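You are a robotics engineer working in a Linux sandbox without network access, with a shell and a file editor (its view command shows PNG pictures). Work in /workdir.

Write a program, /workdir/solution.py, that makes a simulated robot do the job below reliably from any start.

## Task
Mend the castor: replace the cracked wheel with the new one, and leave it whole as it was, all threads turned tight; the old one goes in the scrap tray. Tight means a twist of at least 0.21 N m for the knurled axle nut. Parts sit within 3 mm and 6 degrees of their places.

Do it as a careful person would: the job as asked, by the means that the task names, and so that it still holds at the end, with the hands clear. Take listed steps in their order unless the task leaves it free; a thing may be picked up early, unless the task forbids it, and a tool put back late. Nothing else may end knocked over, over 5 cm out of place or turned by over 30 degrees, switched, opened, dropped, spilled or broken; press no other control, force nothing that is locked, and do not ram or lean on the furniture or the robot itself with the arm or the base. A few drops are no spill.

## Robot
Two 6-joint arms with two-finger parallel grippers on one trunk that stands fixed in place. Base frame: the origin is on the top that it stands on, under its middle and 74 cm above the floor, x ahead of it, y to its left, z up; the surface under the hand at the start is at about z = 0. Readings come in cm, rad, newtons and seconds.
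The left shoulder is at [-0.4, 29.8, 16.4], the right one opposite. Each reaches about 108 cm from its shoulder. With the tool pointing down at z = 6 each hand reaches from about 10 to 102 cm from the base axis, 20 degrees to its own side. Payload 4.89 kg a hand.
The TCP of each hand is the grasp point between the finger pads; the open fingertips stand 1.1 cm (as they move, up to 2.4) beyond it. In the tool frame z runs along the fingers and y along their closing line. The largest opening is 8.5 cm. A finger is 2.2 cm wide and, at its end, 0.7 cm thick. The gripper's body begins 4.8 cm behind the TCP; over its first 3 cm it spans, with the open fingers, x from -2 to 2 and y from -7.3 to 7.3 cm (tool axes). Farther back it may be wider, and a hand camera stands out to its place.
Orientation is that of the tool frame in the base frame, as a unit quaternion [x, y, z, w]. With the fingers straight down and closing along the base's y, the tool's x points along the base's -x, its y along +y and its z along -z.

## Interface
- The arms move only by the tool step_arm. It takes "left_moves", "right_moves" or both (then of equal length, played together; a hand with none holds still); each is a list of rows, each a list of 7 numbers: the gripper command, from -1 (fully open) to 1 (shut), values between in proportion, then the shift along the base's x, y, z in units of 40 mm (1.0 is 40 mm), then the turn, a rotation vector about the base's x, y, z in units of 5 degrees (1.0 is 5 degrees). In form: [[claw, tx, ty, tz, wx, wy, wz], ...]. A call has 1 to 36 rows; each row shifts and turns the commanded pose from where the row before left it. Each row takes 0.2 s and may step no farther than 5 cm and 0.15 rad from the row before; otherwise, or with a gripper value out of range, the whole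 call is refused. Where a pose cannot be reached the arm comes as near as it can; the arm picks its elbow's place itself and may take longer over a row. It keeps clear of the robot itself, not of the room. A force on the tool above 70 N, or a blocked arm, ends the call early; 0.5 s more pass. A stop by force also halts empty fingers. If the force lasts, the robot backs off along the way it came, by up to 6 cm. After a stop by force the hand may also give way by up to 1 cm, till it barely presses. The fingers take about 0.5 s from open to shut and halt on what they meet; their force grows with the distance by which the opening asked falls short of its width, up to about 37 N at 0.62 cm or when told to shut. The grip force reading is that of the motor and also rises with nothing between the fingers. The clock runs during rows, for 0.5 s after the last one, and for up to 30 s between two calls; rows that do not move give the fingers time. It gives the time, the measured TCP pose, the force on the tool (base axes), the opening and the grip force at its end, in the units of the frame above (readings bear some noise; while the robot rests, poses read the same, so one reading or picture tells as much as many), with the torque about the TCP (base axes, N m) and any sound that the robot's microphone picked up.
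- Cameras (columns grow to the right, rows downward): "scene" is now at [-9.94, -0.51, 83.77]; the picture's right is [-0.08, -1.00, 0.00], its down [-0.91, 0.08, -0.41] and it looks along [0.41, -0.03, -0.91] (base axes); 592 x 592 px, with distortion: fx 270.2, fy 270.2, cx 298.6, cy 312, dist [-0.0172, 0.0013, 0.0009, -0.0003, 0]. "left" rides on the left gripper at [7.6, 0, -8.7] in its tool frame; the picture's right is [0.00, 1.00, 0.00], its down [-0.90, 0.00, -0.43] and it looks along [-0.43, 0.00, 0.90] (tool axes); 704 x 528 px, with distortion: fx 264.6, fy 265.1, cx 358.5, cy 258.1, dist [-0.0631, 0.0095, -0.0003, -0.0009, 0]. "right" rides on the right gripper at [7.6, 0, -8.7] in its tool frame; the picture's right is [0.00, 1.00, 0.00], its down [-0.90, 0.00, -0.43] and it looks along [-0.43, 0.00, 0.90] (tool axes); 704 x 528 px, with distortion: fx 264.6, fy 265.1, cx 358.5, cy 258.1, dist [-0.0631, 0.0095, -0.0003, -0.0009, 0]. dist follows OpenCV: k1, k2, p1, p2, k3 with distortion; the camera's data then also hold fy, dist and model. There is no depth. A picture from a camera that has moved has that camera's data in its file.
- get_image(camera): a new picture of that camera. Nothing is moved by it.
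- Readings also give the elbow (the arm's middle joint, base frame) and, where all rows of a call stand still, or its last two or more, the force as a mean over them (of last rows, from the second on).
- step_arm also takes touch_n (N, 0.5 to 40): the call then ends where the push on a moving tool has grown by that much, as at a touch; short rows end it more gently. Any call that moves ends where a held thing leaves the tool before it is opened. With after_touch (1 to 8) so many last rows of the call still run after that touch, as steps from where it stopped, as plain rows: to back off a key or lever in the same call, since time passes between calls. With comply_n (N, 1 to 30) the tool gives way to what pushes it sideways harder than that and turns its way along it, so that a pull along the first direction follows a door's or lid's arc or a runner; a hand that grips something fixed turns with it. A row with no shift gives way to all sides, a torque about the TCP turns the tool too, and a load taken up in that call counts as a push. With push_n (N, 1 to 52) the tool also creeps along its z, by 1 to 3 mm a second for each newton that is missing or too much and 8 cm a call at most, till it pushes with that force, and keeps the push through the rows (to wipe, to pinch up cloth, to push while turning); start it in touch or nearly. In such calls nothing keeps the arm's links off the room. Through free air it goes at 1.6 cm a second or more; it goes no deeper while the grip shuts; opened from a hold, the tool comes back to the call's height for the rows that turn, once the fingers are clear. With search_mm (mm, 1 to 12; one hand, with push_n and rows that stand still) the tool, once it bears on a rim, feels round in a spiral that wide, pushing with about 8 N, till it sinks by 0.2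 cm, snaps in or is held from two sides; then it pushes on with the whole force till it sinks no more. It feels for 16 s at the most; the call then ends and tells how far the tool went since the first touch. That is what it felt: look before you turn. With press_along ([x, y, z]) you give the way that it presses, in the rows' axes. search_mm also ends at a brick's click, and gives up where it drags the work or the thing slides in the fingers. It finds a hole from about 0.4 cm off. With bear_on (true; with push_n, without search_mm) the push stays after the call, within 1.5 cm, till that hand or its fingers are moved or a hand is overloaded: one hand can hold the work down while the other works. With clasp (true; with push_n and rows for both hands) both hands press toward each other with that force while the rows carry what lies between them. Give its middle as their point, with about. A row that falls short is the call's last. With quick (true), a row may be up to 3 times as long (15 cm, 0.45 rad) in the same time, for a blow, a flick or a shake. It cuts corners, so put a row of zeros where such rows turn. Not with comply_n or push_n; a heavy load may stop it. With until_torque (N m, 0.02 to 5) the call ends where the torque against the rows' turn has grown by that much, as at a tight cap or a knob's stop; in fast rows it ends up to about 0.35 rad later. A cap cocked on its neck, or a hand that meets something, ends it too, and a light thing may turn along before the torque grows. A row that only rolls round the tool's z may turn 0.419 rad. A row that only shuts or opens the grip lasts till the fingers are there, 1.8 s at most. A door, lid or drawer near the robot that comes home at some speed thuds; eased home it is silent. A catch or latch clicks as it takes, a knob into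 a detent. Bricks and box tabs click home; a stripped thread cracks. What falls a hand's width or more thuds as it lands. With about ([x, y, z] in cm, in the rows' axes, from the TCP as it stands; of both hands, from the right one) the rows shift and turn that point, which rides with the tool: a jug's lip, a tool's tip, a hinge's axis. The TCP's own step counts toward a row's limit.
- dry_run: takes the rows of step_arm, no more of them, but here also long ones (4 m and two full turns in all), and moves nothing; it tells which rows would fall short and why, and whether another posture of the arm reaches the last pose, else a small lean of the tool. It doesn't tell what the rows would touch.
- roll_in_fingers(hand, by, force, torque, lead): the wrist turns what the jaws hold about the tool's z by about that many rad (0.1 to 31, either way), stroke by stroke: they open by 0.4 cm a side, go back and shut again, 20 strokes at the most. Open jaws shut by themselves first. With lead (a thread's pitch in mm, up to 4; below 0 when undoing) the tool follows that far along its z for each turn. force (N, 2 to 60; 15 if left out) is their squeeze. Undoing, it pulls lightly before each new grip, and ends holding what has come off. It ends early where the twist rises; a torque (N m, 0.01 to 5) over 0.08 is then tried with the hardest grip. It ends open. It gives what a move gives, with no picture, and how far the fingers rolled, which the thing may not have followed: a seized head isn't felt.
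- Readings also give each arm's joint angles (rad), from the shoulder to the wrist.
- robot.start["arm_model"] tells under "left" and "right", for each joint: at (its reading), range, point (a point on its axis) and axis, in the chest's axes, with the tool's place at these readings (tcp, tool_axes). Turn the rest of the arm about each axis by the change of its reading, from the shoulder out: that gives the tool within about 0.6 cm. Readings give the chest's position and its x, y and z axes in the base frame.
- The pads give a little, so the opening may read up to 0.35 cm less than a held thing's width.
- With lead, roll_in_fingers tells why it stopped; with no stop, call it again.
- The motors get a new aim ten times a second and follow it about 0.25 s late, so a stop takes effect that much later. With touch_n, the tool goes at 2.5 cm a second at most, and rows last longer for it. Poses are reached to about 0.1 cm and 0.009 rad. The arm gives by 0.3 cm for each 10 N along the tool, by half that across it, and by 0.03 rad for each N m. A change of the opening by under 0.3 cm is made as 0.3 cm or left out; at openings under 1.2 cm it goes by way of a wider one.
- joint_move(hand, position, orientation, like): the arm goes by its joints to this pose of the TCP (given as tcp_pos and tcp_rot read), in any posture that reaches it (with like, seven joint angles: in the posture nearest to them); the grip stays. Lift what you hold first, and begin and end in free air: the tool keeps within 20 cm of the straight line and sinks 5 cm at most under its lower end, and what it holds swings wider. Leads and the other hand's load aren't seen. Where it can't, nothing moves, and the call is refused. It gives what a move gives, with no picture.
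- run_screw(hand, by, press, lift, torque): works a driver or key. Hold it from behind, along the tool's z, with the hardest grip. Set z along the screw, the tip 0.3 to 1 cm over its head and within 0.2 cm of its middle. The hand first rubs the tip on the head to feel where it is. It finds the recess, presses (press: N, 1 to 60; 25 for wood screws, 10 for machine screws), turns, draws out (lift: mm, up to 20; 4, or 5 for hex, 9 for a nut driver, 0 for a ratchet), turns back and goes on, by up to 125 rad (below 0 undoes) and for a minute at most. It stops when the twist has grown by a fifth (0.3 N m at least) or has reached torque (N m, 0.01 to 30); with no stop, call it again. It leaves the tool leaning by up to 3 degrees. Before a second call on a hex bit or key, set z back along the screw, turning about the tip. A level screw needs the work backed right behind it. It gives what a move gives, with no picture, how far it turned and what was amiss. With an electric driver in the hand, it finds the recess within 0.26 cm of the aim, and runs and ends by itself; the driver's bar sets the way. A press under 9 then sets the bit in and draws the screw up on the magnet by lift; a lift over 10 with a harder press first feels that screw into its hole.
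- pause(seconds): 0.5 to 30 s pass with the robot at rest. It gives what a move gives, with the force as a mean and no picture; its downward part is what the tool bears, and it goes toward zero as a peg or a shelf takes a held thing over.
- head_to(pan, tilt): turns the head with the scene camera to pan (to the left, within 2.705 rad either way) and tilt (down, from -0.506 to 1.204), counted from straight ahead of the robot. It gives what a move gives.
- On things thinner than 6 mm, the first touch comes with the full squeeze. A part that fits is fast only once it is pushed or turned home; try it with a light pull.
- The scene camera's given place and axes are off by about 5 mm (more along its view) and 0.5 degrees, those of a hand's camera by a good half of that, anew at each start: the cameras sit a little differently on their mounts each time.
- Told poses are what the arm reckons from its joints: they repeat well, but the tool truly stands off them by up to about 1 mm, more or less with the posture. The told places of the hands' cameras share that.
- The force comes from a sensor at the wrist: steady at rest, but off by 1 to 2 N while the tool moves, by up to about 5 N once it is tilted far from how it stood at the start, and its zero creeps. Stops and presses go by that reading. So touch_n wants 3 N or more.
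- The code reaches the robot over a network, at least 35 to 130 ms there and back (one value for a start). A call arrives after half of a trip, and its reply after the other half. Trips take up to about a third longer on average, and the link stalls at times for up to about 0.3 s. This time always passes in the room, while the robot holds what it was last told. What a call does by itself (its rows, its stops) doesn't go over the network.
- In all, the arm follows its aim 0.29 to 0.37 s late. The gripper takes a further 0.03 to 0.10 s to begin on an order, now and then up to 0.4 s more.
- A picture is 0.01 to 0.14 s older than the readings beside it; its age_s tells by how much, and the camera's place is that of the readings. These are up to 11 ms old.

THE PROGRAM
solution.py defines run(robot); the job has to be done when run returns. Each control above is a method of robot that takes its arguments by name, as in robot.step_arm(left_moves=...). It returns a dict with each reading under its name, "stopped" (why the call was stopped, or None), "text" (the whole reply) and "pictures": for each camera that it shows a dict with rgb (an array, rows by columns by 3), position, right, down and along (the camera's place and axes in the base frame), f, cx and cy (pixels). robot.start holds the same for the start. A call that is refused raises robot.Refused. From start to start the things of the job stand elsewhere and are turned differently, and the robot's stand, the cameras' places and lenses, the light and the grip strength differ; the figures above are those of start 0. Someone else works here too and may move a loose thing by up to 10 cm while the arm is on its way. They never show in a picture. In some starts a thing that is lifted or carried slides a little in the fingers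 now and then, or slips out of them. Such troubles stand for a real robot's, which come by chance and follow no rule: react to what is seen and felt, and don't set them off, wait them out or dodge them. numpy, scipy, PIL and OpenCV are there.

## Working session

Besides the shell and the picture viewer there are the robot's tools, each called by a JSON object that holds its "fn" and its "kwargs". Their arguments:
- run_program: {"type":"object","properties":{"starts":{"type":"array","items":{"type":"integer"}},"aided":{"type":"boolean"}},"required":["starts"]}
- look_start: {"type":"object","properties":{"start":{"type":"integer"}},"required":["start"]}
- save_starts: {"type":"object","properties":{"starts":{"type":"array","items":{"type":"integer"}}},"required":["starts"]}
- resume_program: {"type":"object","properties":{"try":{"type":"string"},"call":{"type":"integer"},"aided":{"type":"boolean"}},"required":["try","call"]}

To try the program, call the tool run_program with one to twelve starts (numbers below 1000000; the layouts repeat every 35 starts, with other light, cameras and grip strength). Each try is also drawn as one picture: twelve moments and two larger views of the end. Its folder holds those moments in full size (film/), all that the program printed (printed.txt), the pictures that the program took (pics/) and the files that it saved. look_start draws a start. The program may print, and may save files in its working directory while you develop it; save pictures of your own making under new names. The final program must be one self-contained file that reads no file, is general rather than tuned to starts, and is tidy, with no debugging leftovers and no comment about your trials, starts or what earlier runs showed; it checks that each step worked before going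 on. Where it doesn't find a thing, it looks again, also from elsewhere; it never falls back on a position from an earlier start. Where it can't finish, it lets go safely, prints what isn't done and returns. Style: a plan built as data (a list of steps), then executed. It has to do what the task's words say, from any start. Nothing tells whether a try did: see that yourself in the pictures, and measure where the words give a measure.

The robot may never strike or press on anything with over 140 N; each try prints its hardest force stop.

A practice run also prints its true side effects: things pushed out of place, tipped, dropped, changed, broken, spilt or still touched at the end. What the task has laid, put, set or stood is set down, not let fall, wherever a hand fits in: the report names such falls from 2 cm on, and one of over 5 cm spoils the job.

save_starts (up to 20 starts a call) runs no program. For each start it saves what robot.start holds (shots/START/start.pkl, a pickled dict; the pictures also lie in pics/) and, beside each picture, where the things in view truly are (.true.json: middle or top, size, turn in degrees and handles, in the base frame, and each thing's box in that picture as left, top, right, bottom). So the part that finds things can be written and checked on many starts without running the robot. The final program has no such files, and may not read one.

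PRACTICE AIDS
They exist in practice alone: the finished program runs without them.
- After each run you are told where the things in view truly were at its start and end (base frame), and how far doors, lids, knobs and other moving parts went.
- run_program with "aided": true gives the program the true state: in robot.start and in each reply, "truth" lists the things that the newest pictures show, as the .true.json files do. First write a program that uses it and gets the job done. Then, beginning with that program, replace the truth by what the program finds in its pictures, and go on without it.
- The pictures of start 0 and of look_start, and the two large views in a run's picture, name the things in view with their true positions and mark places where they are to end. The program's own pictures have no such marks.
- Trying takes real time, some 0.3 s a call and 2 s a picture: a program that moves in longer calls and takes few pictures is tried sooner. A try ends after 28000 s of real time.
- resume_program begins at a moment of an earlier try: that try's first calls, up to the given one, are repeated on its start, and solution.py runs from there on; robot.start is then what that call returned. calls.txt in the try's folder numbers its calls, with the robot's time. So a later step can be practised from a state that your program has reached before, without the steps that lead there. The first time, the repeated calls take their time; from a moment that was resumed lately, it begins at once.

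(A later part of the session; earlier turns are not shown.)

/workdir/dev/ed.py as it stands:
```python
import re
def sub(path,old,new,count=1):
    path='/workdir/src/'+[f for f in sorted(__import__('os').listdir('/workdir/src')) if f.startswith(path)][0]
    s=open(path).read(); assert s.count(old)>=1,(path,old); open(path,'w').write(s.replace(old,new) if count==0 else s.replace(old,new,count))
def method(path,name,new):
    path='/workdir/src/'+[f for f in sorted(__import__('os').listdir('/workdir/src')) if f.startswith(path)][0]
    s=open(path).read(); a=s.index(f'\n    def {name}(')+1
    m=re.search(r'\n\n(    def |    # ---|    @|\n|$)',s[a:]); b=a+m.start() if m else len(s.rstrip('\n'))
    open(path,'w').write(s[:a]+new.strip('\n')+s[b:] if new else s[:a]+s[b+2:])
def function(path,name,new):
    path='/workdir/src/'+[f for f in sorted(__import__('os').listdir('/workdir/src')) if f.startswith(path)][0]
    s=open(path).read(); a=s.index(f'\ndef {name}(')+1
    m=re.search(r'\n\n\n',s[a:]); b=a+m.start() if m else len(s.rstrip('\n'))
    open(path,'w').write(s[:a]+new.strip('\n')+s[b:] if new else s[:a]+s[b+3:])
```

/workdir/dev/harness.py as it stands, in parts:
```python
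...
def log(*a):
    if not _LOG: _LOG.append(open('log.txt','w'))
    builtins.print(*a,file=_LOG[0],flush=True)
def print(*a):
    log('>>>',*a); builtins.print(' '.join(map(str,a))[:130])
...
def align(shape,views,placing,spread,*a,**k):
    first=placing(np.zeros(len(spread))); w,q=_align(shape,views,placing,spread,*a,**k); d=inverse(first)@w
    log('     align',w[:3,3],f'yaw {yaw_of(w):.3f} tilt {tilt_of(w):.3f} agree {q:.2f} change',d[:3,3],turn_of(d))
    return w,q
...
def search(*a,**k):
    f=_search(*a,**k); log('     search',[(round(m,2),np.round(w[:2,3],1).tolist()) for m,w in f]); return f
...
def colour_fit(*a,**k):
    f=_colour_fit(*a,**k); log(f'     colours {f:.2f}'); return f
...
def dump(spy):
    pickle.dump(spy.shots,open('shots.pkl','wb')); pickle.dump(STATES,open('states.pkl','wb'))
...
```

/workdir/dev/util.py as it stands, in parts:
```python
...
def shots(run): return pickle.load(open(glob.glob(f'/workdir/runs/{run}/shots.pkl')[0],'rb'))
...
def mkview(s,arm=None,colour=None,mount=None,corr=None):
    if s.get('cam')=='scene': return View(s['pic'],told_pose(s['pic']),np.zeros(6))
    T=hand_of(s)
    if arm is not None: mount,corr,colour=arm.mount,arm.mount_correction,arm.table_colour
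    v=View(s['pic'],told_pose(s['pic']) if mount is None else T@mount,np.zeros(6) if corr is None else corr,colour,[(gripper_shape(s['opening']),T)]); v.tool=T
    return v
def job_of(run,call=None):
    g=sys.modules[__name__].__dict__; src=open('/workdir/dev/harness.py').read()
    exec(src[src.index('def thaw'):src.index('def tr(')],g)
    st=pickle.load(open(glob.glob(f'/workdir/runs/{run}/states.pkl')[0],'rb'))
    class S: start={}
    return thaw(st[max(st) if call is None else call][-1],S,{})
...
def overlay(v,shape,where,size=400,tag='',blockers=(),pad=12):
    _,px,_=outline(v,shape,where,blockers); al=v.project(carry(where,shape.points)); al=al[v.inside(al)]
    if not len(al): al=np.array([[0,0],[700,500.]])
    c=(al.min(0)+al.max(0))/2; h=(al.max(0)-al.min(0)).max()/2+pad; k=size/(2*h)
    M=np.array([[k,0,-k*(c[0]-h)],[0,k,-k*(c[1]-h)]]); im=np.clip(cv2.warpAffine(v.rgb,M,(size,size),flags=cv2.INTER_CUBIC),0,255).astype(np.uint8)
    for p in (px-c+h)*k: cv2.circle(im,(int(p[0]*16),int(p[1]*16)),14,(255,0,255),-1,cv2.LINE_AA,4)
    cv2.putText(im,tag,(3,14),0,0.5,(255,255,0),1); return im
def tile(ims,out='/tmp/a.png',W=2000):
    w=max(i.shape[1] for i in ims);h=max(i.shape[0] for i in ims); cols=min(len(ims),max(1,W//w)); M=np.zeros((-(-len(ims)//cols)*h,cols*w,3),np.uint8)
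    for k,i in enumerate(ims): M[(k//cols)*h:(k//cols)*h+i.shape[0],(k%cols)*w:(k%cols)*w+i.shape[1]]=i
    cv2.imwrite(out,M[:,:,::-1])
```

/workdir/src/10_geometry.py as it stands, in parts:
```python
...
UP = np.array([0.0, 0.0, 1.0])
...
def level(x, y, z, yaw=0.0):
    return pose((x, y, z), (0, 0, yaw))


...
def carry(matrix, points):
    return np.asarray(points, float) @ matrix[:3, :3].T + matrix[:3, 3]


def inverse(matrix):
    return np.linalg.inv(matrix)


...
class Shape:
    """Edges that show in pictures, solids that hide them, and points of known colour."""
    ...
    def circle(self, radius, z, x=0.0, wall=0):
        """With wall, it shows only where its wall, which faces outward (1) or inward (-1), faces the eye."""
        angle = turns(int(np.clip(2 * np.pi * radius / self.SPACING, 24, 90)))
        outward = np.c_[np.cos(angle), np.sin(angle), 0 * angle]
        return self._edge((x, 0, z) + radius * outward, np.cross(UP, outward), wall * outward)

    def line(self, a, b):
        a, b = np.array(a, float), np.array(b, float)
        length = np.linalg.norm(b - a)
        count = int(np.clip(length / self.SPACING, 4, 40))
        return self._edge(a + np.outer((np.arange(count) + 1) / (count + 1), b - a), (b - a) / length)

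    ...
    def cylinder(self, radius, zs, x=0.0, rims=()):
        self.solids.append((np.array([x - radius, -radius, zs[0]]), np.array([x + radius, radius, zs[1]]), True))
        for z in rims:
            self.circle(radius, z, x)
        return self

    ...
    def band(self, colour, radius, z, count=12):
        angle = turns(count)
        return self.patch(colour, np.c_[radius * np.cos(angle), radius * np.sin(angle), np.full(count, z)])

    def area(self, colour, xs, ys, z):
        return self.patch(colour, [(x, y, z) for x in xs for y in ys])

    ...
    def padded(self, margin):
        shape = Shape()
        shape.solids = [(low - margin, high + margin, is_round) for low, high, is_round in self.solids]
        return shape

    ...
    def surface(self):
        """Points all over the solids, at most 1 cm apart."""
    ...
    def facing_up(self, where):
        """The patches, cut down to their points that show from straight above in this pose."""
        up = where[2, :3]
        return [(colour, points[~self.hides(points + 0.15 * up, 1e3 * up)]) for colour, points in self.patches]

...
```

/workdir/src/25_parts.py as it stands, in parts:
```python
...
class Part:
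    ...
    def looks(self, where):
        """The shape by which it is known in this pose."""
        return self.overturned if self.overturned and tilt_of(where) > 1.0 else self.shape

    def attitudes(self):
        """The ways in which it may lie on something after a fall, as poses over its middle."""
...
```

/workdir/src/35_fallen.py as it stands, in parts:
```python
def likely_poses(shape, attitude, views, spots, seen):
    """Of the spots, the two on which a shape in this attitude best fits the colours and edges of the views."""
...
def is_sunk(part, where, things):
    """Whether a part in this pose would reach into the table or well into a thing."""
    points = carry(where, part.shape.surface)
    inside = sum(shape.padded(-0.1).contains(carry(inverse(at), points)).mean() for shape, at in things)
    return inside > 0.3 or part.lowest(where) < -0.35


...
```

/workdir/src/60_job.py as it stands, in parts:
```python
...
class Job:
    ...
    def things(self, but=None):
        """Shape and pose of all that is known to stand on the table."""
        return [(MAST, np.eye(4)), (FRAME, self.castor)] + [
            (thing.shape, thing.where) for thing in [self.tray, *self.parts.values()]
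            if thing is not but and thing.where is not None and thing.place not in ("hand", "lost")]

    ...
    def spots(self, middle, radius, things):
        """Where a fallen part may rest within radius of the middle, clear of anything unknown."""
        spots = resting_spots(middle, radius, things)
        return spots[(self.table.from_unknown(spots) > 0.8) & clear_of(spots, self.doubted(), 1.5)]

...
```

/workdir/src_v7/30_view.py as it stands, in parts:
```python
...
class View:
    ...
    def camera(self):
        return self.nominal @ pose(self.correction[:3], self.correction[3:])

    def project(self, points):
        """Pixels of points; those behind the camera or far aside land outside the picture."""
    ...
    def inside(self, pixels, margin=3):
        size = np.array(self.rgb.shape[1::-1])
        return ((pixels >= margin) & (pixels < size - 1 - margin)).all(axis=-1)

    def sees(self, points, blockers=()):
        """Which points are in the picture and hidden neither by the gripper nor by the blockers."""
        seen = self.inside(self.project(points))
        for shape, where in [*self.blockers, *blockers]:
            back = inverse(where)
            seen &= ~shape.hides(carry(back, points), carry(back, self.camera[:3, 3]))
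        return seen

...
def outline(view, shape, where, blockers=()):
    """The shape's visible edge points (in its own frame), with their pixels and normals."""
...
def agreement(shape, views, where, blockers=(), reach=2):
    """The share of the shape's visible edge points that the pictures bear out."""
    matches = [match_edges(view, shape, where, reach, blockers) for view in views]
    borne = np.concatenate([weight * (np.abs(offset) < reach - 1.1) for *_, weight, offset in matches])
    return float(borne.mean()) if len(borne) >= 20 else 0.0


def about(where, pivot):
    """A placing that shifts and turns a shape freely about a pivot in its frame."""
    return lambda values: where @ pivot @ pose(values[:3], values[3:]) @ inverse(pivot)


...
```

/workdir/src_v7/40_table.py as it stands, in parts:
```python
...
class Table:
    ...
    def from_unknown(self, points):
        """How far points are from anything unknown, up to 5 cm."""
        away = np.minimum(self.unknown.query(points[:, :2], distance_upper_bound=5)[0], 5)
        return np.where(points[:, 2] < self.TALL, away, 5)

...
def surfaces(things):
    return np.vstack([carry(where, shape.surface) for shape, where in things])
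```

{"fn": "run_program", "kwargs": {"starts": [103,112,113,114,116,117,118,119,120,122,123,124], "aided": true}}

```text
start 103: the program ran to its end; ended at 897 s after 596 calls; force stops 0; side effects: none; picture: runs/036_start103/film.png
truly, at the start (base frame, cm): new wheel middle [40.6, -30.9, 1.4], turned 101.0 degrees; brake block middle [29.1, -14.7, 6.0], turned -45.0 degrees; outer wheel middle [28.3, -15.6, 7.7], turned -45.0 degrees; thread guard middle [28.3, -15.6, 8.8], turned -45.0 degrees; fork plate middle [31.0, -12.8, 10.2], turned -45.0 degrees; thick washer middle [28.3, -15.6, 10.4], turned -45.0 degrees; knurled axle nut middle [28.3, -15.6, 11.4], turned -45.0 degrees; cracked wheel middle [28.3, -15.6, 4.3], turned -45.0 degrees; scrap tray top [8.1, 13.1, 0.4], turned -45.0 degrees; leaflet middle [52.0, 4.3, 13.3], turned -43.0 degrees
truly, at the end (base frame, cm): new wheel middle [28.3, -15.5, 4.3], turned 101.0 degrees; brake block middle [29.1, -14.7, 6.0], turned -45.0 degrees; outer wheel middle [28.3, -15.6, 7.7], turned -45.0 degrees; thread guard middle [28.3, -15.5, 8.8], turned -4.0 degrees; fork plate middle [31.0, -12.9, 10.2], turned -45.0 degrees; knurled axle nut middle [28.3, -15.6, 11.4], turned -174.0 degrees; cracked wheel middle [8.2, 13.3, 1.8], turned -75.0 degrees; scrap tray top [8.1, 13.1, 0.4], turned -45.0 degrees; leaflet middle [52.0, 4.3, 13.3], turned -43.0 degrees
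inspect brake block table [ 58.4 -46.7   1. ] 0 true ([58.4, -46.6, 1.0], 0)
Trouble in the step 'fit the thread guard': stopped in row 4 (right hand): the held thing left the tool; the commanded pose is now
inspect thread guard table [23.7  2.3  0.5] 0 true ([23.6, 2.3, 0.5], 0)
The castor is mended.

start 112: the program ran to its end; ended at 862 s after 568 calls; force stops 0; side effects: none; picture: runs/036_start112/film.png
truly, at the start (base frame, cm): new wheel middle [17.4, 4.3, 1.4], turned 24.0 degrees; brake block middle [27.7, 13.3, 6.0], turned -135.0 degrees; outer wheel middle [26.9, 14.1, 7.7], turned -135.0 degrees; thread guard middle [26.9, 14.1, 8.8], turned -135.0 degrees; fork plate middle [29.6, 11.4, 10.2], turned -135.0 degrees; thick washer middle [26.9, 14.1, 10.4], turned -135.0 degrees; knurled axle nut middle [26.9, 14.1, 11.4], turned -135.0 degrees; cracked wheel middle [26.9, 14.1, 4.3], turned -135.0 degrees; scrap tray top [55.5, 34.3, 0.4], turned -135.0 degrees; leaflet middle [52.8, -3.7, 13.3], turned -138.0 degrees; scrap tray middle [55.5, 34.3, 2.0], turned -135.0 degrees
truly, at the end (base frame, cm): new wheel middle [26.9, 14.2, 4.3], turned 25.0 degrees; outer wheel middle [26.9, 14.1, 7.7], turned -134.0 degrees; thread guard middle [26.9, 14.2, 8.8], turned -135.0 degrees; fork plate middle [29.6, 11.4, 10.2], turned -135.0 degrees; knurled axle nut middle [26.9, 14.1, 11.4], turned 93.0 degrees; cracked wheel middle [55.8, 34.1, 1.8], turned -135.0 degrees; leaflet middle [52.8, -3.7, 13.3], turned -138.0 degrees
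Trouble in the step 'take off the outer wheel': stopped in row 12 (left hand): the held thing left the tool; the commanded pose is
inspect outer wheel table [40.3 40.3  1.4] 0 true ([40.2, 40.3, 1.4], 0)
Trouble in the step 'fit the brake block': the brake block has moved
The castor is mended.

start 113: the program ran to its end; ended at 998 s after 633 calls; force stops 0; side effects: none; picture: runs/036_start113/film.png
truly, at the start (base frame, cm): new wheel middle [53.0, -21.5, 1.4], turned 7.0 degrees; brake block middle [29.1, -14.7, 6.0], turned -45.0 degrees; outer wheel middle [28.3, -15.6, 7.7], turned -45.0 degrees; thread guard middle [28.3, -15.6, 8.8], turned -45.0 degrees; fork plate middle [31.0, -12.8, 10.2], turned -45.0 degrees; thick washer middle [28.3, -15.6, 10.4], turned -45.0 degrees; knurled axle nut middle [28.3, -15.6, 11.4], turned -45.0 degrees; cracked wheel middle [28.3, -15.6, 4.3], turned -45.0 degrees; scrap tray top [8.1, 13.1, 0.4], turned -45.0 degrees; leaflet middle [51.5, 7.7, 13.3], turned -45.0 degrees
truly, at the end (base frame, cm): new wheel middle [28.3, -15.6, 4.3], turned 6.0 degrees; outer wheel middle [28.3, -15.6, 7.7], turned -45.0 degrees; thread guard middle [28.3, -15.5, 8.8], turned -45.0 degrees; fork plate middle [31.0, -12.8, 10.2], turned -45.0 degrees; thick washer middle [28.3, -15.6, 10.4], turned 45.0 degrees; knurled axle nut middle [28.3, -15.6, 11.4], turned -175.0 degrees; cracked wheel middle [7.9, 13.3, 1.8], turned 38.0 degrees; scrap tray top [8.1, 13.1, 0.4], turned -45.0 degrees; leaflet middle [51.5, 7.7, 13.3], turned -45.0 degrees
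Trouble in the step 'take off the outer wheel': stopped in row 8 (right hand): the held thing left the tool; the commanded pose is
inspect outer wheel seat [ 28.3 -15.6   7.6] 0 true ([28.3, -15.6, 7.7], 0)
Trouble in the step 'take off the brake block': the brake block didn't come to stand where it should
inspect brake block table [ 54.2 -48.8   1. ] 0 true ([54.3, -48.8, 1.0], 0)
Trouble in the step 'fit the new wheel': the jaws didn't shut on the new wheel
inspect new wheel astray [ 46.4 -16.8   1.4] 0 true ([46.5, -16.7, 1.4], 0)
The castor is mended.

start 114: the program ran to its end; ended at 1081 s after 506 calls; force stops 0; side effects: none; picture: runs/036_start114/film.png
truly, at the start (base frame, cm): new wheel middle [48.1, -19.2, 1.4], turned -50.0 degrees; brake block middle [29.1, -14.7, 6.0], turned -45.0 degrees; outer wheel middle [28.3, -15.6, 7.7], turned -45.0 degrees; thread guard middle [28.3, -15.6, 8.8], turned -45.0 degrees; fork plate middle [31.0, -12.8, 10.2], turned -45.0 degrees; thick washer middle [28.3, -15.6, 10.4], turned -45.0 degrees; knurled axle nut middle [28.3, -15.6, 11.4], turned -45.0 degrees; cracked wheel middle [28.3, -15.6, 4.3], turned -45.0 degrees; scrap tray top [8.1, 13.1, 0.4], turned -45.0 degrees; leaflet middle [50.7, 7.7, 13.3], turned -44.0 degrees
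truly, at the end (base frame, cm): new wheel middle [48.5, -20.3, 1.4], turned -54.0 degrees; brake block middle [29.1, -14.7, 6.0], turned -45.0 degrees; outer wheel middle [28.3, -15.6, 7.7], turned -45.0 degrees; thread guard middle [28.3, -15.6, 8.8], turned -45.0 degrees; fork plate middle [31.0, -12.8, 10.2], turned -46.0 degrees; thick washer middle [36.7, -15.8, 1.3], turned 109.0 degrees; knurled axle nut middle [37.0, -34.1, 0.8], turned 43.0 degrees; cracked wheel middle [28.3, -15.6, 4.3], turned -45.0 degrees; scrap tray top [8.1, 13.1, 0.4], turned -45.0 degrees; leaflet middle [50.9, 7.9, 13.3], turned -43.0 degrees; scrap tray middle [8.1, 13.1, 2.0], turned -45.0 degrees
-15.8, 1.3], 90)
Trouble in the step 'take off the washer': the jaws didn't shut on the washer
inspect washer lost [ 47.9 -19.5   2.9] 0 true ([36.7, -15.8, 1.3], 90)
inspect washer astray [48.1 -3.   1.3] 90 true ([36.7, -15.8, 1.3], 90)
Trouble in the step 'take off the washer': the fingers didn't get down round the washer
inspect washer astray [35.4 -8.8  9.9] 60 true ([36.7, -15.8, 1.3], 90)
Trouble in the step 'take off the washer': the jaws didn't shut on the washer
inspect washer lost [35.4 -8.8  9.9] 60 true ([36.7, -15.8, 1.3], 90)
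inspect washer astray [ 48.  -19.1   3. ] 0 true ([36.7, -15.8, 1.3], 90)
Trouble in the step 'take off the washer': the jaws didn't shut on the washer
inspect washer astray [ 46.4 -14.8   1.3] 90 true ([36.7, -15.8, 1.3], 90)
Trouble in the step 'take off the washer': the jaws didn't shut on the washer
inspect washer lost [ 46.4 -14.8   1.3] 90 true ([36.7, -15.8, 1.3], 90)
inspect washer astray [48.2 -3.   1.3] 90 true ([36.7, -15.8, 1.3], 90)
Trouble in the step 'take off the washer': the fingers didn't get down round the washer
inspect washer astray [37.  -8.3 11.3] 60 true ([36.7, -15.8, 1.3], 90)
Trouble in the step 'take off the washer': the jaws didn't shut on the washer
inspect washer lost [37.  -8.3 11.3] 60 true ([36.7, -15.8, 1.3], 90)
inspect washer lost [37.  -8.3 11.3] 60 true ([36.7, -15.8, 1.3], 90)
inspect washer astray [34.9 -8.2 10.1] 62 true ([36.7, -15.8, 1.3], 90)
Trouble in the step 'take off the washer': the jaws didn't shut on the washer
inspect washer astray [ 33.3 -12.8   3.8] 90 true ([36.7, -15.8, 1.3], 90)
Trouble in the step 'take off the washer': the hand can't get at the washer
inspect washer lost [ 33.3 -12.8   3.8] 90 true ([36.7, -15.8, 1.3], 90)
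inspect washer astray [36.8 -8.4 11. ] 83 true ([36.7, -15.8, 1.3], 90)
Trouble in the step 'take off the washer': the jaws didn't shut on the washer
inspect washer astray [50.  -4.8  1.9] 80 true ([36.7, -15.8, 1.3], 90)
Trouble in the step 'take off the washer': the fingers didn't get down round the washer
inspect washer astray [43.3  1.9  1.3] 90 true ([36.7, -15.8, 1.3], 90)
Trouble in the step 'take off the washer': the fingers didn't get down round the washer
inspect washer astray [35.6 -7.2 10.2] 84 true ([36.7, -15.8, 1.3], 90)
Trouble in the step 'take off the washer': the jaws didn't shut on the washer
Not done: take off the washer; take off the fork plate; take off the thread guard; take off the outer wheel; take off the brake bl

start 116: the program ran to its end; ended at 818 s after 552 calls; force stops 0; side effects: none; picture: runs/036_start116/film.png
truly, at the start (base frame, cm): new wheel middle [40.6, -25.4, 1.4], turned -113.0 degrees; brake block middle [29.1, -14.7, 6.0], turned -45.0 degrees; outer wheel middle [28.3, -15.6, 7.7], turned -45.0 degrees; thread guard middle [28.3, -15.6, 8.8], turned -45.0 degrees; fork plate middle [31.0, -12.8, 10.2], turned -45.0 degrees; knurled axle nut middle [28.3, -15.6, 11.4], turned -45.0 degrees; cracked wheel middle [28.3, -15.6, 4.3], turned -45.0 degrees; scrap tray top [8.1, 13.1, 0.4], turned -45.0 degrees; leaflet middle [51.5, 7.7, 13.3], turned -45.0 degrees
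truly, at the end (base frame, cm): new wheel middle [28.3, -15.6, 4.3], turned -113.0 degrees; brake block middle [29.1, -14.7, 6.0], turned -45.0 degrees; outer wheel middle [28.3, -15.6, 7.7], turned -45.0 degrees; thread guard middle [28.3, -15.5, 8.8], turned -45.0 degrees; fork plate middle [31.0, -12.9, 10.2], turned -45.0 degrees; knurled axle nut middle [28.3, -15.6, 11.4], turned -173.0 degrees; cracked wheel middle [8.3, 13.3, 1.8], turned -75.0 degrees; scrap tray top [8.1, 13.1, 0.4], turned -45.0 degrees; leaflet middle [51.5, 7.7, 13.3], turned -45.0 degrees
The castor is mended.

start 117: the program ran to its end; ended at 821 s after 564 calls; force stops 0; side effects: none; picture: runs/036_start117/film.png
truly, at the start (base frame, cm): new wheel middle [43.6, -23.3, 1.4], turned -105.0 degrees; brake block middle [29.1, -14.7, 6.0], turned -45.0 degrees; outer wheel middle [28.3, -15.6, 7.7], turned -45.0 degrees; thread guard middle [28.3, -15.6, 8.8], turned -45.0 degrees; fork plate middle [31.0, -12.8, 10.2], turned -45.0 degrees; thick washer middle [28.3, -15.6, 10.4], turned -45.0 degrees; knurled axle nut middle [28.3, -15.6, 11.4], turned -45.0 degrees; cracked wheel middle [28.3, -15.6, 4.3], turned -45.0 degrees; scrap tray top [8.1, 13.1, 0.4], turned -45.0 degrees; leaflet middle [48.7, 7.0, 13.3], turned -44.0 degrees
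truly, at the end (base frame, cm): new wheel middle [28.3, -15.5, 4.3], turned -105.0 degrees; brake block middle [29.1, -14.8, 6.0], turned -45.0 degrees; outer wheel middle [28.3, -15.5, 7.7], turned -45.0 degrees; thread guard middle [28.3, -15.6, 8.8], turned -45.0 degrees; fork plate middle [31.0, -12.9, 10.2], turned -45.0 degrees; thick washer middle [28.3, -15.6, 10.4], turned 45.0 degrees; knurled axle nut middle [28.3, -15.6, 11.4], turned -156.0 degrees; cracked wheel middle [8.3, 13.2, 1.8], turned -75.0 degrees; scrap tray top [8.1, 13.1, 0.4], turned -45.0 degrees; leaflet middle [48.7, 7.0, 13.3], turned -44.0 degrees
Trouble in the step 'take off the nut': stopped in row 20 (right hand): the held thing left the tool; the commanded pose is now th
inspect nut table [ 36.5 -31.2   0.8] 0 true ([36.5, -31.2, 0.8], 0)
The castor is mended.

start 118: the program ran to its end; ended at 819 s after 562 calls; force stops 0; side effects: none; picture: runs/036_start118/film.png
truly, at the start (base frame, cm): new wheel middle [44.3, -23.8, 1.4], turned -38.0 degrees; brake block middle [29.1, -14.7, 6.0], turned -45.0 degrees; outer wheel middle [28.3, -15.6, 7.7], turned -45.0 degrees; thread guard middle [28.3, -15.6, 8.8], turned -45.0 degrees; fork plate middle [31.0, -12.8, 10.2], turned -45.0 degrees; thick washer middle [28.3, -15.6, 10.4], turned -45.0 degrees; knurled axle nut middle [28.3, -15.6, 11.4], turned -45.0 degrees; cracked wheel middle [28.3, -15.6, 4.3], turned -45.0 degrees; scrap tray top [8.1, 13.1, 0.4], turned -45.0 degrees; leaflet middle [53.0, 2.5, 13.3], turned -48.0 degrees
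truly, at the end (base frame, cm): new wheel middle [28.3, -15.6, 4.3], turned -38.0 degrees; brake block middle [29.1, -14.8, 6.0], turned -45.0 degrees; outer wheel middle [28.3, -15.5, 7.7], turned -52.0 degrees; thread guard middle [28.3, -15.6, 8.8], turned -45.0 degrees; fork plate middle [31.0, -12.8, 10.2], turned -45.0 degrees; thick washer middle [28.3, -15.6, 10.4], turned 46.0 degrees; knurled axle nut middle [28.3, -15.6, 11.4], turned -175.0 degrees; cracked wheel middle [8.4, 13.2, 1.8], turned -45.0 degrees; scrap tray top [8.1, 13.1, 0.4], turned -45.0 degrees; leaflet middle [53.0, 2.5, 13.3], turned -48.0 degrees
Trouble in the step 'fit the washer': the washer has moved
The castor is mended.

start 119: the program ran to its end; ended at 1030 s after 646 calls; force stops 0; side effects: none; picture: runs/036_start119/film.png
truly, at the start (base frame, cm): new wheel middle [19.0, 2.4, 1.4], turned 76.0 degrees; brake block middle [27.7, 13.3, 6.0], turned -135.0 degrees; outer wheel middle [26.9, 14.1, 7.7], turned -135.0 degrees; thread guard middle [26.9, 14.1, 8.8], turned -135.0 degrees; fork plate middle [29.6, 11.4, 10.2], turned -135.0 degrees; thick washer middle [26.9, 14.1, 10.4], turned -135.0 degrees; knurled axle nut middle [26.9, 14.1, 11.4], turned -135.0 degrees; cracked wheel middle [26.9, 14.1, 4.3], turned -135.0 degrees; scrap tray top [55.5, 34.3, 0.4], turned -135.0 degrees; leaflet middle [51.8, -1.9, 13.3], turned -135.0 degrees; scrap tray middle [55.5, 34.3, 2.0], turned -135.0 degrees
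truly, at the end (base frame, cm): new wheel middle [26.9, 14.1, 4.3], turned 76.0 degrees; outer wheel middle [26.9, 14.1, 7.7], turned -135.0 degrees; thread guard middle [26.9, 14.1, 8.8], turned -135.0 degrees; fork plate middle [29.6, 11.3, 10.2], turned -135.0 degrees; knurled axle nut middle [26.9, 14.1, 11.4], turned 90.0 degrees; cracked wheel middle [55.7, 34.1, 1.8], turned -135.0 degrees; leaflet middle [51.8, -1.9, 13.3], turned -135.0 degrees
Trouble in the step 'fit the brake block': stopped in row 4 (left hand): the held thing left the tool; the commanded pose is now t
inspect brake block table [ 23.6 -16.3   1. ] 0 true ([23.6, -16.3, 1.0], 0)
Trouble in the step 'fit the fork plate': the fork plate has slid in the fingers
inspect fork plate table [34.7 44.4  0.7] 0 true ([34.7, 44.4, 0.8], 0)
The castor is mended.

start 120: the program ran to its end; ended at 922 s after 630 calls; force stops 0; side effects: none; picture: runs/036_start120/film.png
truly, at the start (base frame, cm): new wheel middle [43.6, -19.7, 1.4], turned 69.0 degrees; brake block middle [29.1, -14.7, 6.0], turned -45.0 degrees; outer wheel middle [28.3, -15.6, 7.7], turned -45.0 degrees; thread guard middle [28.3, -15.6, 8.8], turned -45.0 degrees; fork plate middle [31.0, -12.8, 10.2], turned -45.0 degrees; knurled axle nut middle [28.3, -15.6, 11.4], turned -45.0 degrees; cracked wheel middle [28.3, -15.6, 4.3], turned -45.0 degrees; scrap tray top [8.1, 13.1, 0.4], turned -45.0 degrees; leaflet middle [50.0, 5.8, 13.3], turned -44.0 degrees
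truly, at the end (base frame, cm): new wheel middle [28.3, -15.6, 4.3], turned 69.0 degrees; brake block middle [29.1, -14.7, 6.0], turned -45.0 degrees; outer wheel middle [28.3, -15.5, 7.7], turned -40.0 degrees; thread guard middle [28.3, -15.6, 8.8], turned -45.0 degrees; fork plate middle [31.0, -12.8, 10.2], turned -45.0 degrees; knurled axle nut middle [28.3, -15.6, 11.4], turned -172.0 degrees; cracked wheel middle [8.3, 13.2, 1.8], turned -45.0 degrees; scrap tray top [8.1, 13.1, 0.4], turned -45.0 degrees; leaflet middle [50.0, 5.8, 13.3], turned -44.0 degrees
Trouble in the step 'fit the thread guard': stopped in row 7 (right hand): the held thing left the tool; the commanded pose is now
inspect thread guard table [23.1  2.   0.5] 0 true ([23.1, 1.9, 0.5], 0)
Trouble in the step 'fit the fork plate': the fork plate has slid in the fingers
inspect fork plate table [ 40.8 -44.2   0.7] 0 true ([40.7, -44.2, 0.8], 0)
The castor is mended.

start 122: the program ran to its end; ended at 1671 s after 888 calls; force stops 0; side effects: none; picture: runs/036_start122/film.png
truly, at the start (base frame, cm): new wheel middle [21.5, -15.5, 1.4], turned 145.0 degrees; brake block middle [27.7, 13.3, 6.0], turned -135.0 degrees; outer wheel middle [26.9, 14.1, 7.7], turned -135.0 degrees; thread guard middle [26.9, 14.1, 8.8], turned -135.0 degrees; fork plate middle [29.6, 11.4, 10.2], turned -135.0 degrees; thick washer middle [26.9, 14.1, 10.4], turned -135.0 degrees; knurled axle nut middle [26.9, 14.1, 11.4], turned -135.0 degrees; cracked wheel middle [26.9, 14.1, 4.3], turned -135.0 degrees; scrap tray top [55.5, 34.3, 0.4], turned -135.0 degrees; leaflet middle [55.2, -1.1, 13.3], turned -137.0 degrees; scrap tray middle [55.5, 34.3, 2.0], turned -135.0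 degrees
truly, at the end (base frame, cm): new wheel middle [26.9, 14.2, 4.3], turned 145.0 degrees; brake block middle [27.7, 13.3, 6.0], turned -135.0 degrees; outer wheel middle [26.9, 14.2, 7.7], turned -127.0 degrees; thread guard middle [26.9, 14.1, 8.8], turned -135.0 degrees; fork plate middle [29.5, 11.4, 10.2], turned -135.0 degrees; thick washer middle [35.6, 28.5, 1.3], turned -180.0 degrees; knurled axle nut middle [37.0, 32.2, 0.8], turned -80.0 degrees; cracked wheel middle [55.7, 34.1, 1.8], turned -135.0 degrees; scrap tray top [55.5, 34.3, 0.4], turned -135.0 degrees; leaflet middle [56.2, -2.1, 13.3], turned -138.0 degrees; scrap tray middle [55.5, 34.3, 2.0], turned -135.0 degrees
: stopped in row 4 (left hand): the held thing left the tool; the commanded pose is now the me
inspect washer astray [29.6 16.9  5.9] 54 true ([35.6, 28.5, 1.3], 90)
Trouble in the step 'fit the washer': the hand can't get at the washer
inspect washer lost [29.6 16.9  5.9] 54 true ([35.6, 28.5, 1.3], 90)
inspect washer astray [42.7 -0.2  1.3] 90 true ([35.6, 28.5, 1.3], 90)
Trouble in the step 'fit the washer': the fingers didn't get down round the washer
inspect washer astray [39.2 -3.   1.3] 90 true ([35.6, 28.5, 1.3], 90)
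Trouble in the step 'fit the washer': the fingers didn't get down round the washer
inspect washer astray [33.7  6.6 10.5] 54 true ([35.6, 28.5, 1.3], 90)
Trouble in the step 'fit the washer': the jaws didn't shut on the washer
inspect washer lost [33.7  6.6 10.5] 54 true ([35.6, 28.5, 1.3], 90)
inspect washer astray [57.8 14.   1.3] 90 true ([35.6, 28.5, 1.3], 90)
Trouble in the step 'fit the washer': the jaws didn't shut on the washer
inspect washer astray [54.  10.2  1.3] 90 true ([35.6, 28.5, 1.3], 90)
Trouble in the step 'fit the washer': the jaws didn't shut on the washer
inspect washer astray [53.3  8.8  1.3] 90 true ([35.6, 28.5, 1.3], 90)
Trouble in the step 'fit the washer': the jaws didn't shut on the washer
inspect washer astray [43.8 -0.1  1.6] 83 true ([35.6, 28.5, 1.3], 90)
Trouble in the step 'fit the washer': the fingers didn't get down round the washer
inspect washer astray [34.1  7.  10.5] 54 true ([35.6, 28.5, 1.3], 90)
Trouble in the step 'fit the washer': the jaws didn't shut on the washer
inspect washer lost [34.1  7.  10.5] 54 true ([35.6, 28.5, 1.3], 90)
inspect washer astray [35.3 -7.9  1.3] 90 true ([35.6, 28.5, 1.3], 90)
Trouble in the step 'fit the washer': the jaws didn't shut on the washer
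inspect washer lost [35.3 -7.9  1.3] 90 true ([35.6, 28.5, 1.3], 90)
inspect washer lost [35.3 -7.9  1.3] 90 true ([35.6, 28.5, 1.3], 90)
inspect washer astray [35.6 -8.   1.3] 90 true ([35.6, 28.5, 1.3], 90)
Trouble in the step 'fit the washer': the fingers didn't get down round the washer
inspect washer astray [33.3  5.6 10.3] 82 true ([35.6, 28.5, 1.3], 90)
Trouble in the step 'fit the washer': the jaws didn't shut on the washer
inspect washer lost [33.3  5.6 10.3] 82 true ([35.6, 28.5, 1.3], 90)
inspect washer astray [33.8  5.1 11.3] 83 true ([35.6, 28.5, 1.3], 90)
Trouble in the step 'fit the washer': the jaws didn't shut on the washer
Not done: fit the washer; screw on the nut; tighten the nut; lift the hand clear

start 123: the program ran to its end; ended at 868 s after 603 calls; force stops 0; side effects: none; picture: runs/036_start123/film.png
truly, at the start (base frame, cm): new wheel middle [47.8, -30.7, 1.4], turned -105.0 degrees; brake block middle [29.1, -14.7, 6.0], turned -45.0 degrees; outer wheel middle [28.3, -15.6, 7.7], turned -45.0 degrees; thread guard middle [28.3, -15.6, 8.8], turned -45.0 degrees; fork plate middle [31.0, -12.8, 10.2], turned -45.0 degrees; thick washer middle [28.3, -15.6, 10.4], turned -45.0 degrees; knurled axle nut middle [28.3, -15.6, 11.4], turned -45.0 degrees; cracked wheel middle [28.3, -15.6, 4.3], turned -45.0 degrees; scrap tray top [8.1, 13.1, 0.4], turned -45.0 degrees; leaflet middle [55.5, -1.6, 13.3], turned -41.0 degrees
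truly, at the end (base frame, cm): new wheel middle [28.3, -15.5, 4.3], turned -105.0 degrees; outer wheel middle [28.3, -15.5, 7.7], turned -45.0 degrees; thread guard middle [28.3, -15.5, 8.8], turned -45.0 degrees; fork plate middle [31.0, -12.8, 10.2], turned -45.0 degrees; knurled axle nut middle [28.3, -15.6, 11.4], turned -173.0 degrees; cracked wheel middle [8.3, 13.3, 1.8], turned -71.0 degrees; scrap tray top [8.1, 13.1, 0.4], turned -45.0 degrees; leaflet middle [55.5, -1.6, 13.3], turned -41.0 degrees
Trouble in the step 'fit the fork plate': the fork plate has moved
Trouble in the step 'fit the fork plate': stopped in row 4 (right hand): the held thing left the tool; the commanded pose is now t
inspect fork plate table [ 59.7 -51.5   0.7] 0 true ([59.6, -51.6, 0.8], 0)
The castor is mended.

start 124: the program ran to its end; ended at 835 s after 551 calls; force stops 0; side effects: none; picture: runs/036_start124/film.png
truly, at the start (base frame, cm): new wheel middle [42.3, -26.6, 1.4], turned -145.0 degrees; brake block middle [29.1, -14.7, 6.0], turned -45.0 degrees; outer wheel middle [28.3, -15.6, 7.7], turned -45.0 degrees; thread guard middle [28.3, -15.6, 8.8], turned -45.0 degrees; fork plate middle [31.0, -12.8, 10.2], turned -45.0 degrees; thick washer middle [28.3, -15.6, 10.4], turned -45.0 degrees; knurled axle nut middle [28.3, -15.6, 11.4], turned -45.0 degrees; cracked wheel middle [28.3, -15.6, 4.3], turned -45.0 degrees; scrap tray top [8.1, 13.1, 0.4], turned -45.0 degrees; leaflet middle [51.5, 7.7, 13.3], turned -45.0 degrees
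truly, at the end (base frame, cm): new wheel middle [28.3, -15.6, 4.3], turned -145.0 degrees; brake block middle [29.1, -14.8, 6.0], turned -45.0 degrees; outer wheel middle [28.3, -15.6, 7.7], turned -44.0 degrees; thread guard middle [28.3, -15.5, 8.8], turned -45.0 degrees; fork plate middle [31.1, -12.8, 10.2], turned -45.0 degrees; thick washer middle [28.3, -15.5, 10.4], turned 45.0 degrees; knurled axle nut middle [28.3, -15.6, 11.4], turned -175.0 degrees; cracked wheel middle [8.3, 13.3, 1.8], turned -75.0 degrees; scrap tray top [8.1, 13.1, 0.4], turned -45.0 degrees; leaflet middle [51.5, 7.7, 13.3], turned -45.0 degrees
The castor is mended.
```

```bash
cd /workdir && for r in 036_start114 036_start122; do grep -nE "STATE (inspect|recover)|>>> inspect|shot" runs/$r/log.txt | awk '/recover/{f=1} f' | head -14 | cut -c1-130; done; cat > dev/x2.py <<'EOF'
import sys; sys.path.insert(0,'/workdir/dev')
import util; from util import *
ims=[]
for run,true in (('036_start114',(36.7,-15.8,1.3)),('036_start122',(35.6,28.5,1.3))):
    st=pickle.load(open(f'/workdir/runs/{run}/states.pkl','rb')); c=min(k for k,v in st.items() if v[1]=='inspect' and v[0] in (5,16))
    job=job_of(run,c); S=[s for s in shots(run) if int(s['tag'].split()[0])>c-13]
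    n=0
    for s in S:
        v=mkview(s,job.arm); P=np.array([true])
        vis=v.sees(P,job.things())[0]
        if n<10 and v.inside(v.project(P))[0]:
            n+=1; ims.append(overlay(v,Shape().line((-1.8,0,0),(-1.79,0,0)).line((1.8,0,0),(1.81,0,0)).line((0,1.8,0),(0,1.81,0)).line((0,-1.8,0),(0,-1.81,0)),level(*true),300,f"{s['tag'].split()[0]} {vis}",pad=8))
tile(ims,W=1500)
EOF
python3 dev/x2.py
```

```text
155:STATE recover after call 122
158:  #128 image right (shot 14)
160:  #132 image right (shot 15)
162:  #136 image right (shot 16)
163:STATE inspect after call 136
207:>>> inspect washer astray [ 47.9 -19.5   2.9] 0 true ([36.7, -15.8, 1.3], 90)
217:STATE recover after call 144
221:  #151 image right (shot 17)
223:  #155 image right (shot 18)
225:  #159 image right (shot 19)
226:STATE inspect after call 159
270:>>> inspect washer lost [ 47.9 -19.5   2.9] 0 true ([36.7, -15.8, 1.3], 90)
313:  #164 image right (shot 20)
315:  #168 image right (shot 21)
800:STATE recover after call 492
803:  #498 image left (shot 73)
805:  #502 image left (shot 74)
807:  #506 image left (shot 75)
808:STATE inspect after call 506
852:>>> inspect washer astray [29.6 16.9  5.9] 54 true ([35.6, 28.5, 1.3], 90)
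854:STATE recover after call 506
857:  #512 image left (shot 76)
859:  #516 image left (shot 77)
861:  #520 image left (shot 78)
862:STATE inspect after call 520
906:>>> inspect washer lost [29.6 16.9  5.9] 54 true ([35.6, 28.5, 1.3], 90)
948:  #524 image left (shot 79)
950:  #528 image left (shot 80)
```

View /tmp/a.png

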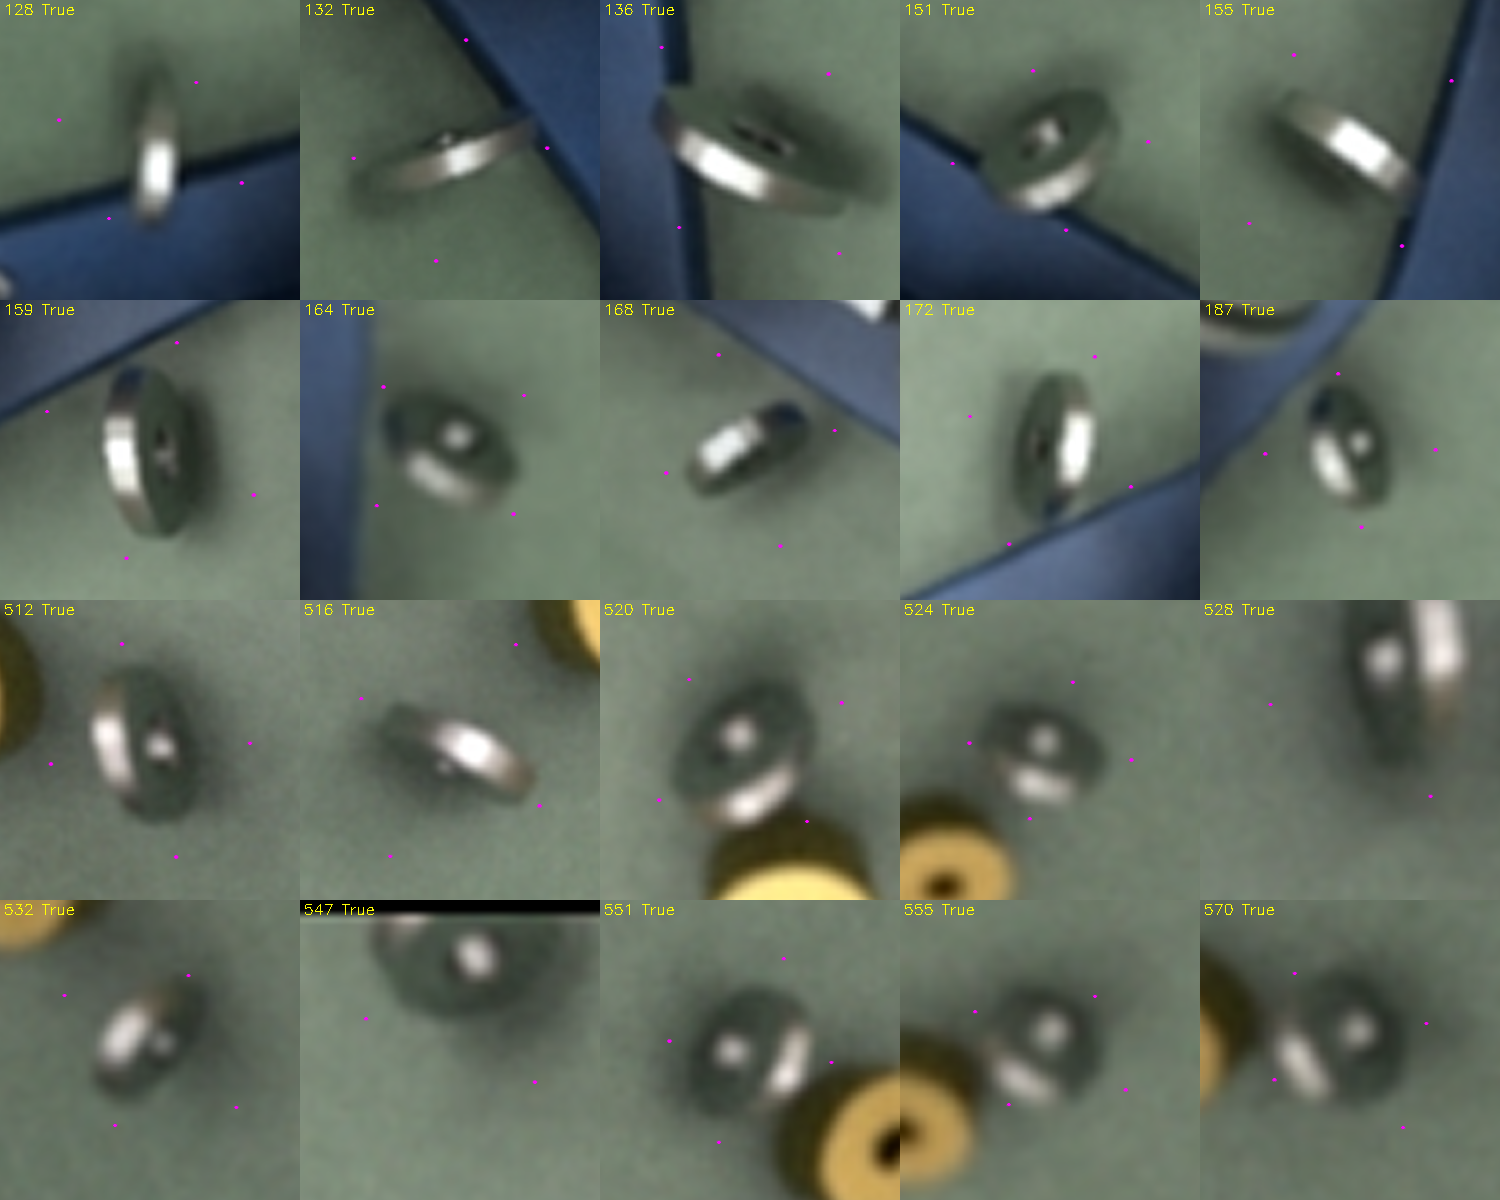

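```bash
cd /workdir && cat > dev/cases.py <<'EOF'
import sys,re,os; sys.path.insert(0,'/workdir/dev')
import util; from util import *
def cases(pattern='0[23]*'):
    out=[]
    for d in sorted(glob.glob(f'/workdir/runs/{pattern}')):
        run=os.path.basename(d)
        if run<'026' or not os.path.exists(d+'/log.txt') or not os.path.exists(d+'/states.pkl'): continue
        shotsq=[];state=None
        for l in open(d+'/log.txt'):
            m=re.match(r'STATE inspect after call (\d+)',l)
            if m: state=int(m[1])
            m=re.search(r'image (left|right) \(shot (\d+)\)',l)
            if m: shotsq.append(int(m[2]))
            m=re.match(r'>>> inspect ([a-z ]+?) (table|astray|lost|seat|axle|hand) .* true \(\[(.*)\], (\d+)\)',l)
            if m and state is not None: out.append(dict(run=run,call=state,shots=shotsq[-3:],name=m[1],said=m[2],true=np.array(eval(m[3])),tilt=int(m[4])))
    return out
_c={}
def load(c):
    if _c.get('run')!=c['run']: _c.update(run=c['run'],S=shots(c['run']))
    job=job_of(c['run'],c['call']); V=[mkview(_c['S'][i],job.arm) for i in c['shots']]
    part=job.parts[c['name']]; part.place='lost'
    return job,part,V,level(*np.mean([v.tool[:2,3] for v in V],axis=0),0)
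def centre(part,w): return carry(w,(part.shape.surface.min(0)+part.shape.surface.max(0))/2)
if __name__=='__main__':
    C=cases(); print(len(C))
    import collections
    print(collections.Counter((c['run'],c['name'],c['tilt']) for c in C))
EOF
python3 dev/cases.py; nproc; free -g | head -2
cat > dev/x1.py <<'EOF'
import sys; sys.path.insert(0,'/workdir/dev')
from ed import *
function('20','washer_shape','''
def washer_shape():
    """On edge, its faces mirror the table, and only the top of its rim shows its colour."""
    shape = Shape().cylinder(1.3, (0, 0.48), rims=(0, 0.48)).circle(0.5, 0.48).circle(0.5, 0)
    return shape.band("steel", 0.9, 0.44).area("steel", (-1.2,), (0, -0.3, 0.3), 0.24).band("table", 2.0, 0)
''')
EOF
python3 dev/x1.py
```

```text
105
Counter({('036_start114', 'washer', 90): 19, ('036_start122', 'washer', 90): 19, ('033_start112', 'washer', 0): 11, ('033_start103', 'brake block', 0): 9, ('026_start2', 'fork plate', 90): 3, ('026_start30', 'fork plate', 0): 2, ('026_start34', 'outer wheel', 0): 2, ('031_start100', 'fork plate', 0): 2, ('026_start1', 'cracked wheel', 0): 1, ('026_start1', 'new wheel', 0): 1, ('026_start1', 'thread guard', 180): 1, ('026_start2', 'outer wheel', 0): 1, ('026_start24', 'outer wheel', 0): 1, ('026_start24', 'brake block', 0): 1, ('026_start24', 'fork plate', 0): 1, ('026_start3', 'washer', 0): 1, ('026_start3', 'outer wheel', 0): 1, ('026_start30', 'brake block', 0): 1, ('026_start30', 'nut', 90): 1, ('028_start1', 'thread guard', 180): 1, ('028_start1', 'thread guard', 0): 1, ('029_start2', 'fork plate', 90): 1, ('029_start2', 'fork plate', 0): 1, ('030_start3', 'washer', 0): 1, ('031_start103', 'nut', 90): 1, ('031_start103', 'nut', 176): 1, ('031_start106', 'washer', 180): 1, ('031_start110', 'fork plate', 0): 1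, ('033_start103', 'washer', 0): 1, ('033_start103', 'fork plate', 0): 1, ('033_start104', 'washer', 0): 1, ('033_start106', 'washer', 154): 1, ('033_start110', 'new wheel', 0): 1, ('036_start103', 'brake block', 0): 1, ('036_start103', 'thread guard', 0): 1, ('036_start112', 'outer wheel', 0): 1, ('036_start113', 'outer wheel', 0): 1, ('036_start113', 'brake block', 0): 1, ('036_start113', 'new wheel', 0): 1, ('036_start117', 'nut', 0): 1, ('036_start119', 'brake block', 0): 1, ('036_start119', 'fork plate', 0): 1, ('036_start120', 'thread guard', 0): 1, ('036_start120', 'fork plate', 0): 1, ('036_start122', 'brake block', 0): 1, ('036_start123', 'fork plate', 0): 1})
2
               total        used        free      shared  buff/cache   available
Mem:               3           0           3           0           0           3
```

```bash
cd /workdir && cat > dev/feat.py <<'EOF'
import sys; sys.path.insert(0,'/workdir/dev')
from cases import *
def behind(view,points):
    eye=view.camera[:3,3]; return eye+(points-eye)*(eye[2]/(eye[2]-points[:,2:]))
def is_open(job,view,points,things):
    g=behind(view,points)
    return view.sees(g,[(s.padded(0.3),w) for s,w in things])&(job.table.from_unknown(g)>2)
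def cands(job,part,V,spots,things):
    seen=np.array([v.sees(spots+min(part.height,1.0)*UP,things) for v in V])
    G=[g for a in part.attitudes() for g in likely_poses(part.looks(a),a,V,spots,seen)]
    sup=lambda s,w:s**2*sum(len(outline(v,part.looks(w),w,things)[0]) for v in V)
    G.sort(key=lambda g:-sup(agreement(part.looks(g),V,g,things,reach=3),g))
    out=[]
    for g,(sink,tilt,trust) in itertools.product(G[:8],((0.03,1e-6,1.0),(0.4,0.2,0.88))):
        shape,pivot=part.looks(g),inverse(g)@level(*(g@part.pinch)[:3,3])
        w,_=align(shape,V,about(g,pivot),(0.5,0.5,sink,tilt,tilt,0.1),4,things)
        if is_sunk(part,w,things): continue
        cp=carry(w,np.vstack([p for c,p in shape.facing_up(w) if c!='table']))
        if not len(cp): continue
        out.append(dict(w=w,c=centre(part,w),trust=trust,ag=[agreement(shape,[v],w,things) for v in V],n=[len(outline(v,shape,w,things)[0]) for v in V],
            col=colour_fit(shape,V,w,things,surroundings=False),colv=[colour_fit(shape,[v],w,things,surroundings=False) for v in V],
            vis=[v.sees(cp+0.15*UP,things).mean() for v in V],
            op=[is_open(job,v,cp,things).mean() for v in V],ope=[is_open(job,v,carry(w,shape.points),things).mean() for v in V]))
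    return out
if __name__=='__main__':
    k=int(sys.argv[1]); C=cases(); R={}
    for i,c in enumerate(C):
        if (i*2>=len(C))!=k: continue
        try:
            job,part,V,mid=load(c); things=job.things(); sp=job.spots(mid,14.0,things)
            room=spatial.cKDTree(surfaces(things)[:,:2]).query(sp[:,:2])[0]
            op=(sp[:,2]==0)&(room>0.8)&(job.table.from_unknown(sp)>2)
            R[i]=dict(c,mid=mid[:2,3],open=cands(job,part,V,sp[op],things),rest=cands(job,part,V,sp[~op],things) if (~op).any() else [])
        except Exception as e: print(i,c['run'],repr(e))
    pickle.dump(R,open(f'/tmp/feat{k}.pkl','wb'))
EOF
export OMP_NUM_THREADS=1 OPENBLAS_NUM_THREADS=1; (python3 dev/feat.py 0 > /tmp/f0.txt 2>&1 &  python3 dev/feat.py 1 > /tmp/f1.txt 2>&1; wait); cat /tmp/f0.txt /tmp/f1.txt | tail; ls -la /tmp/feat*.pkl
```

```text
Still running in the background as job /tmp/bash_jobs.1000/7a6b1ec6eb64 (pid 8711).
```

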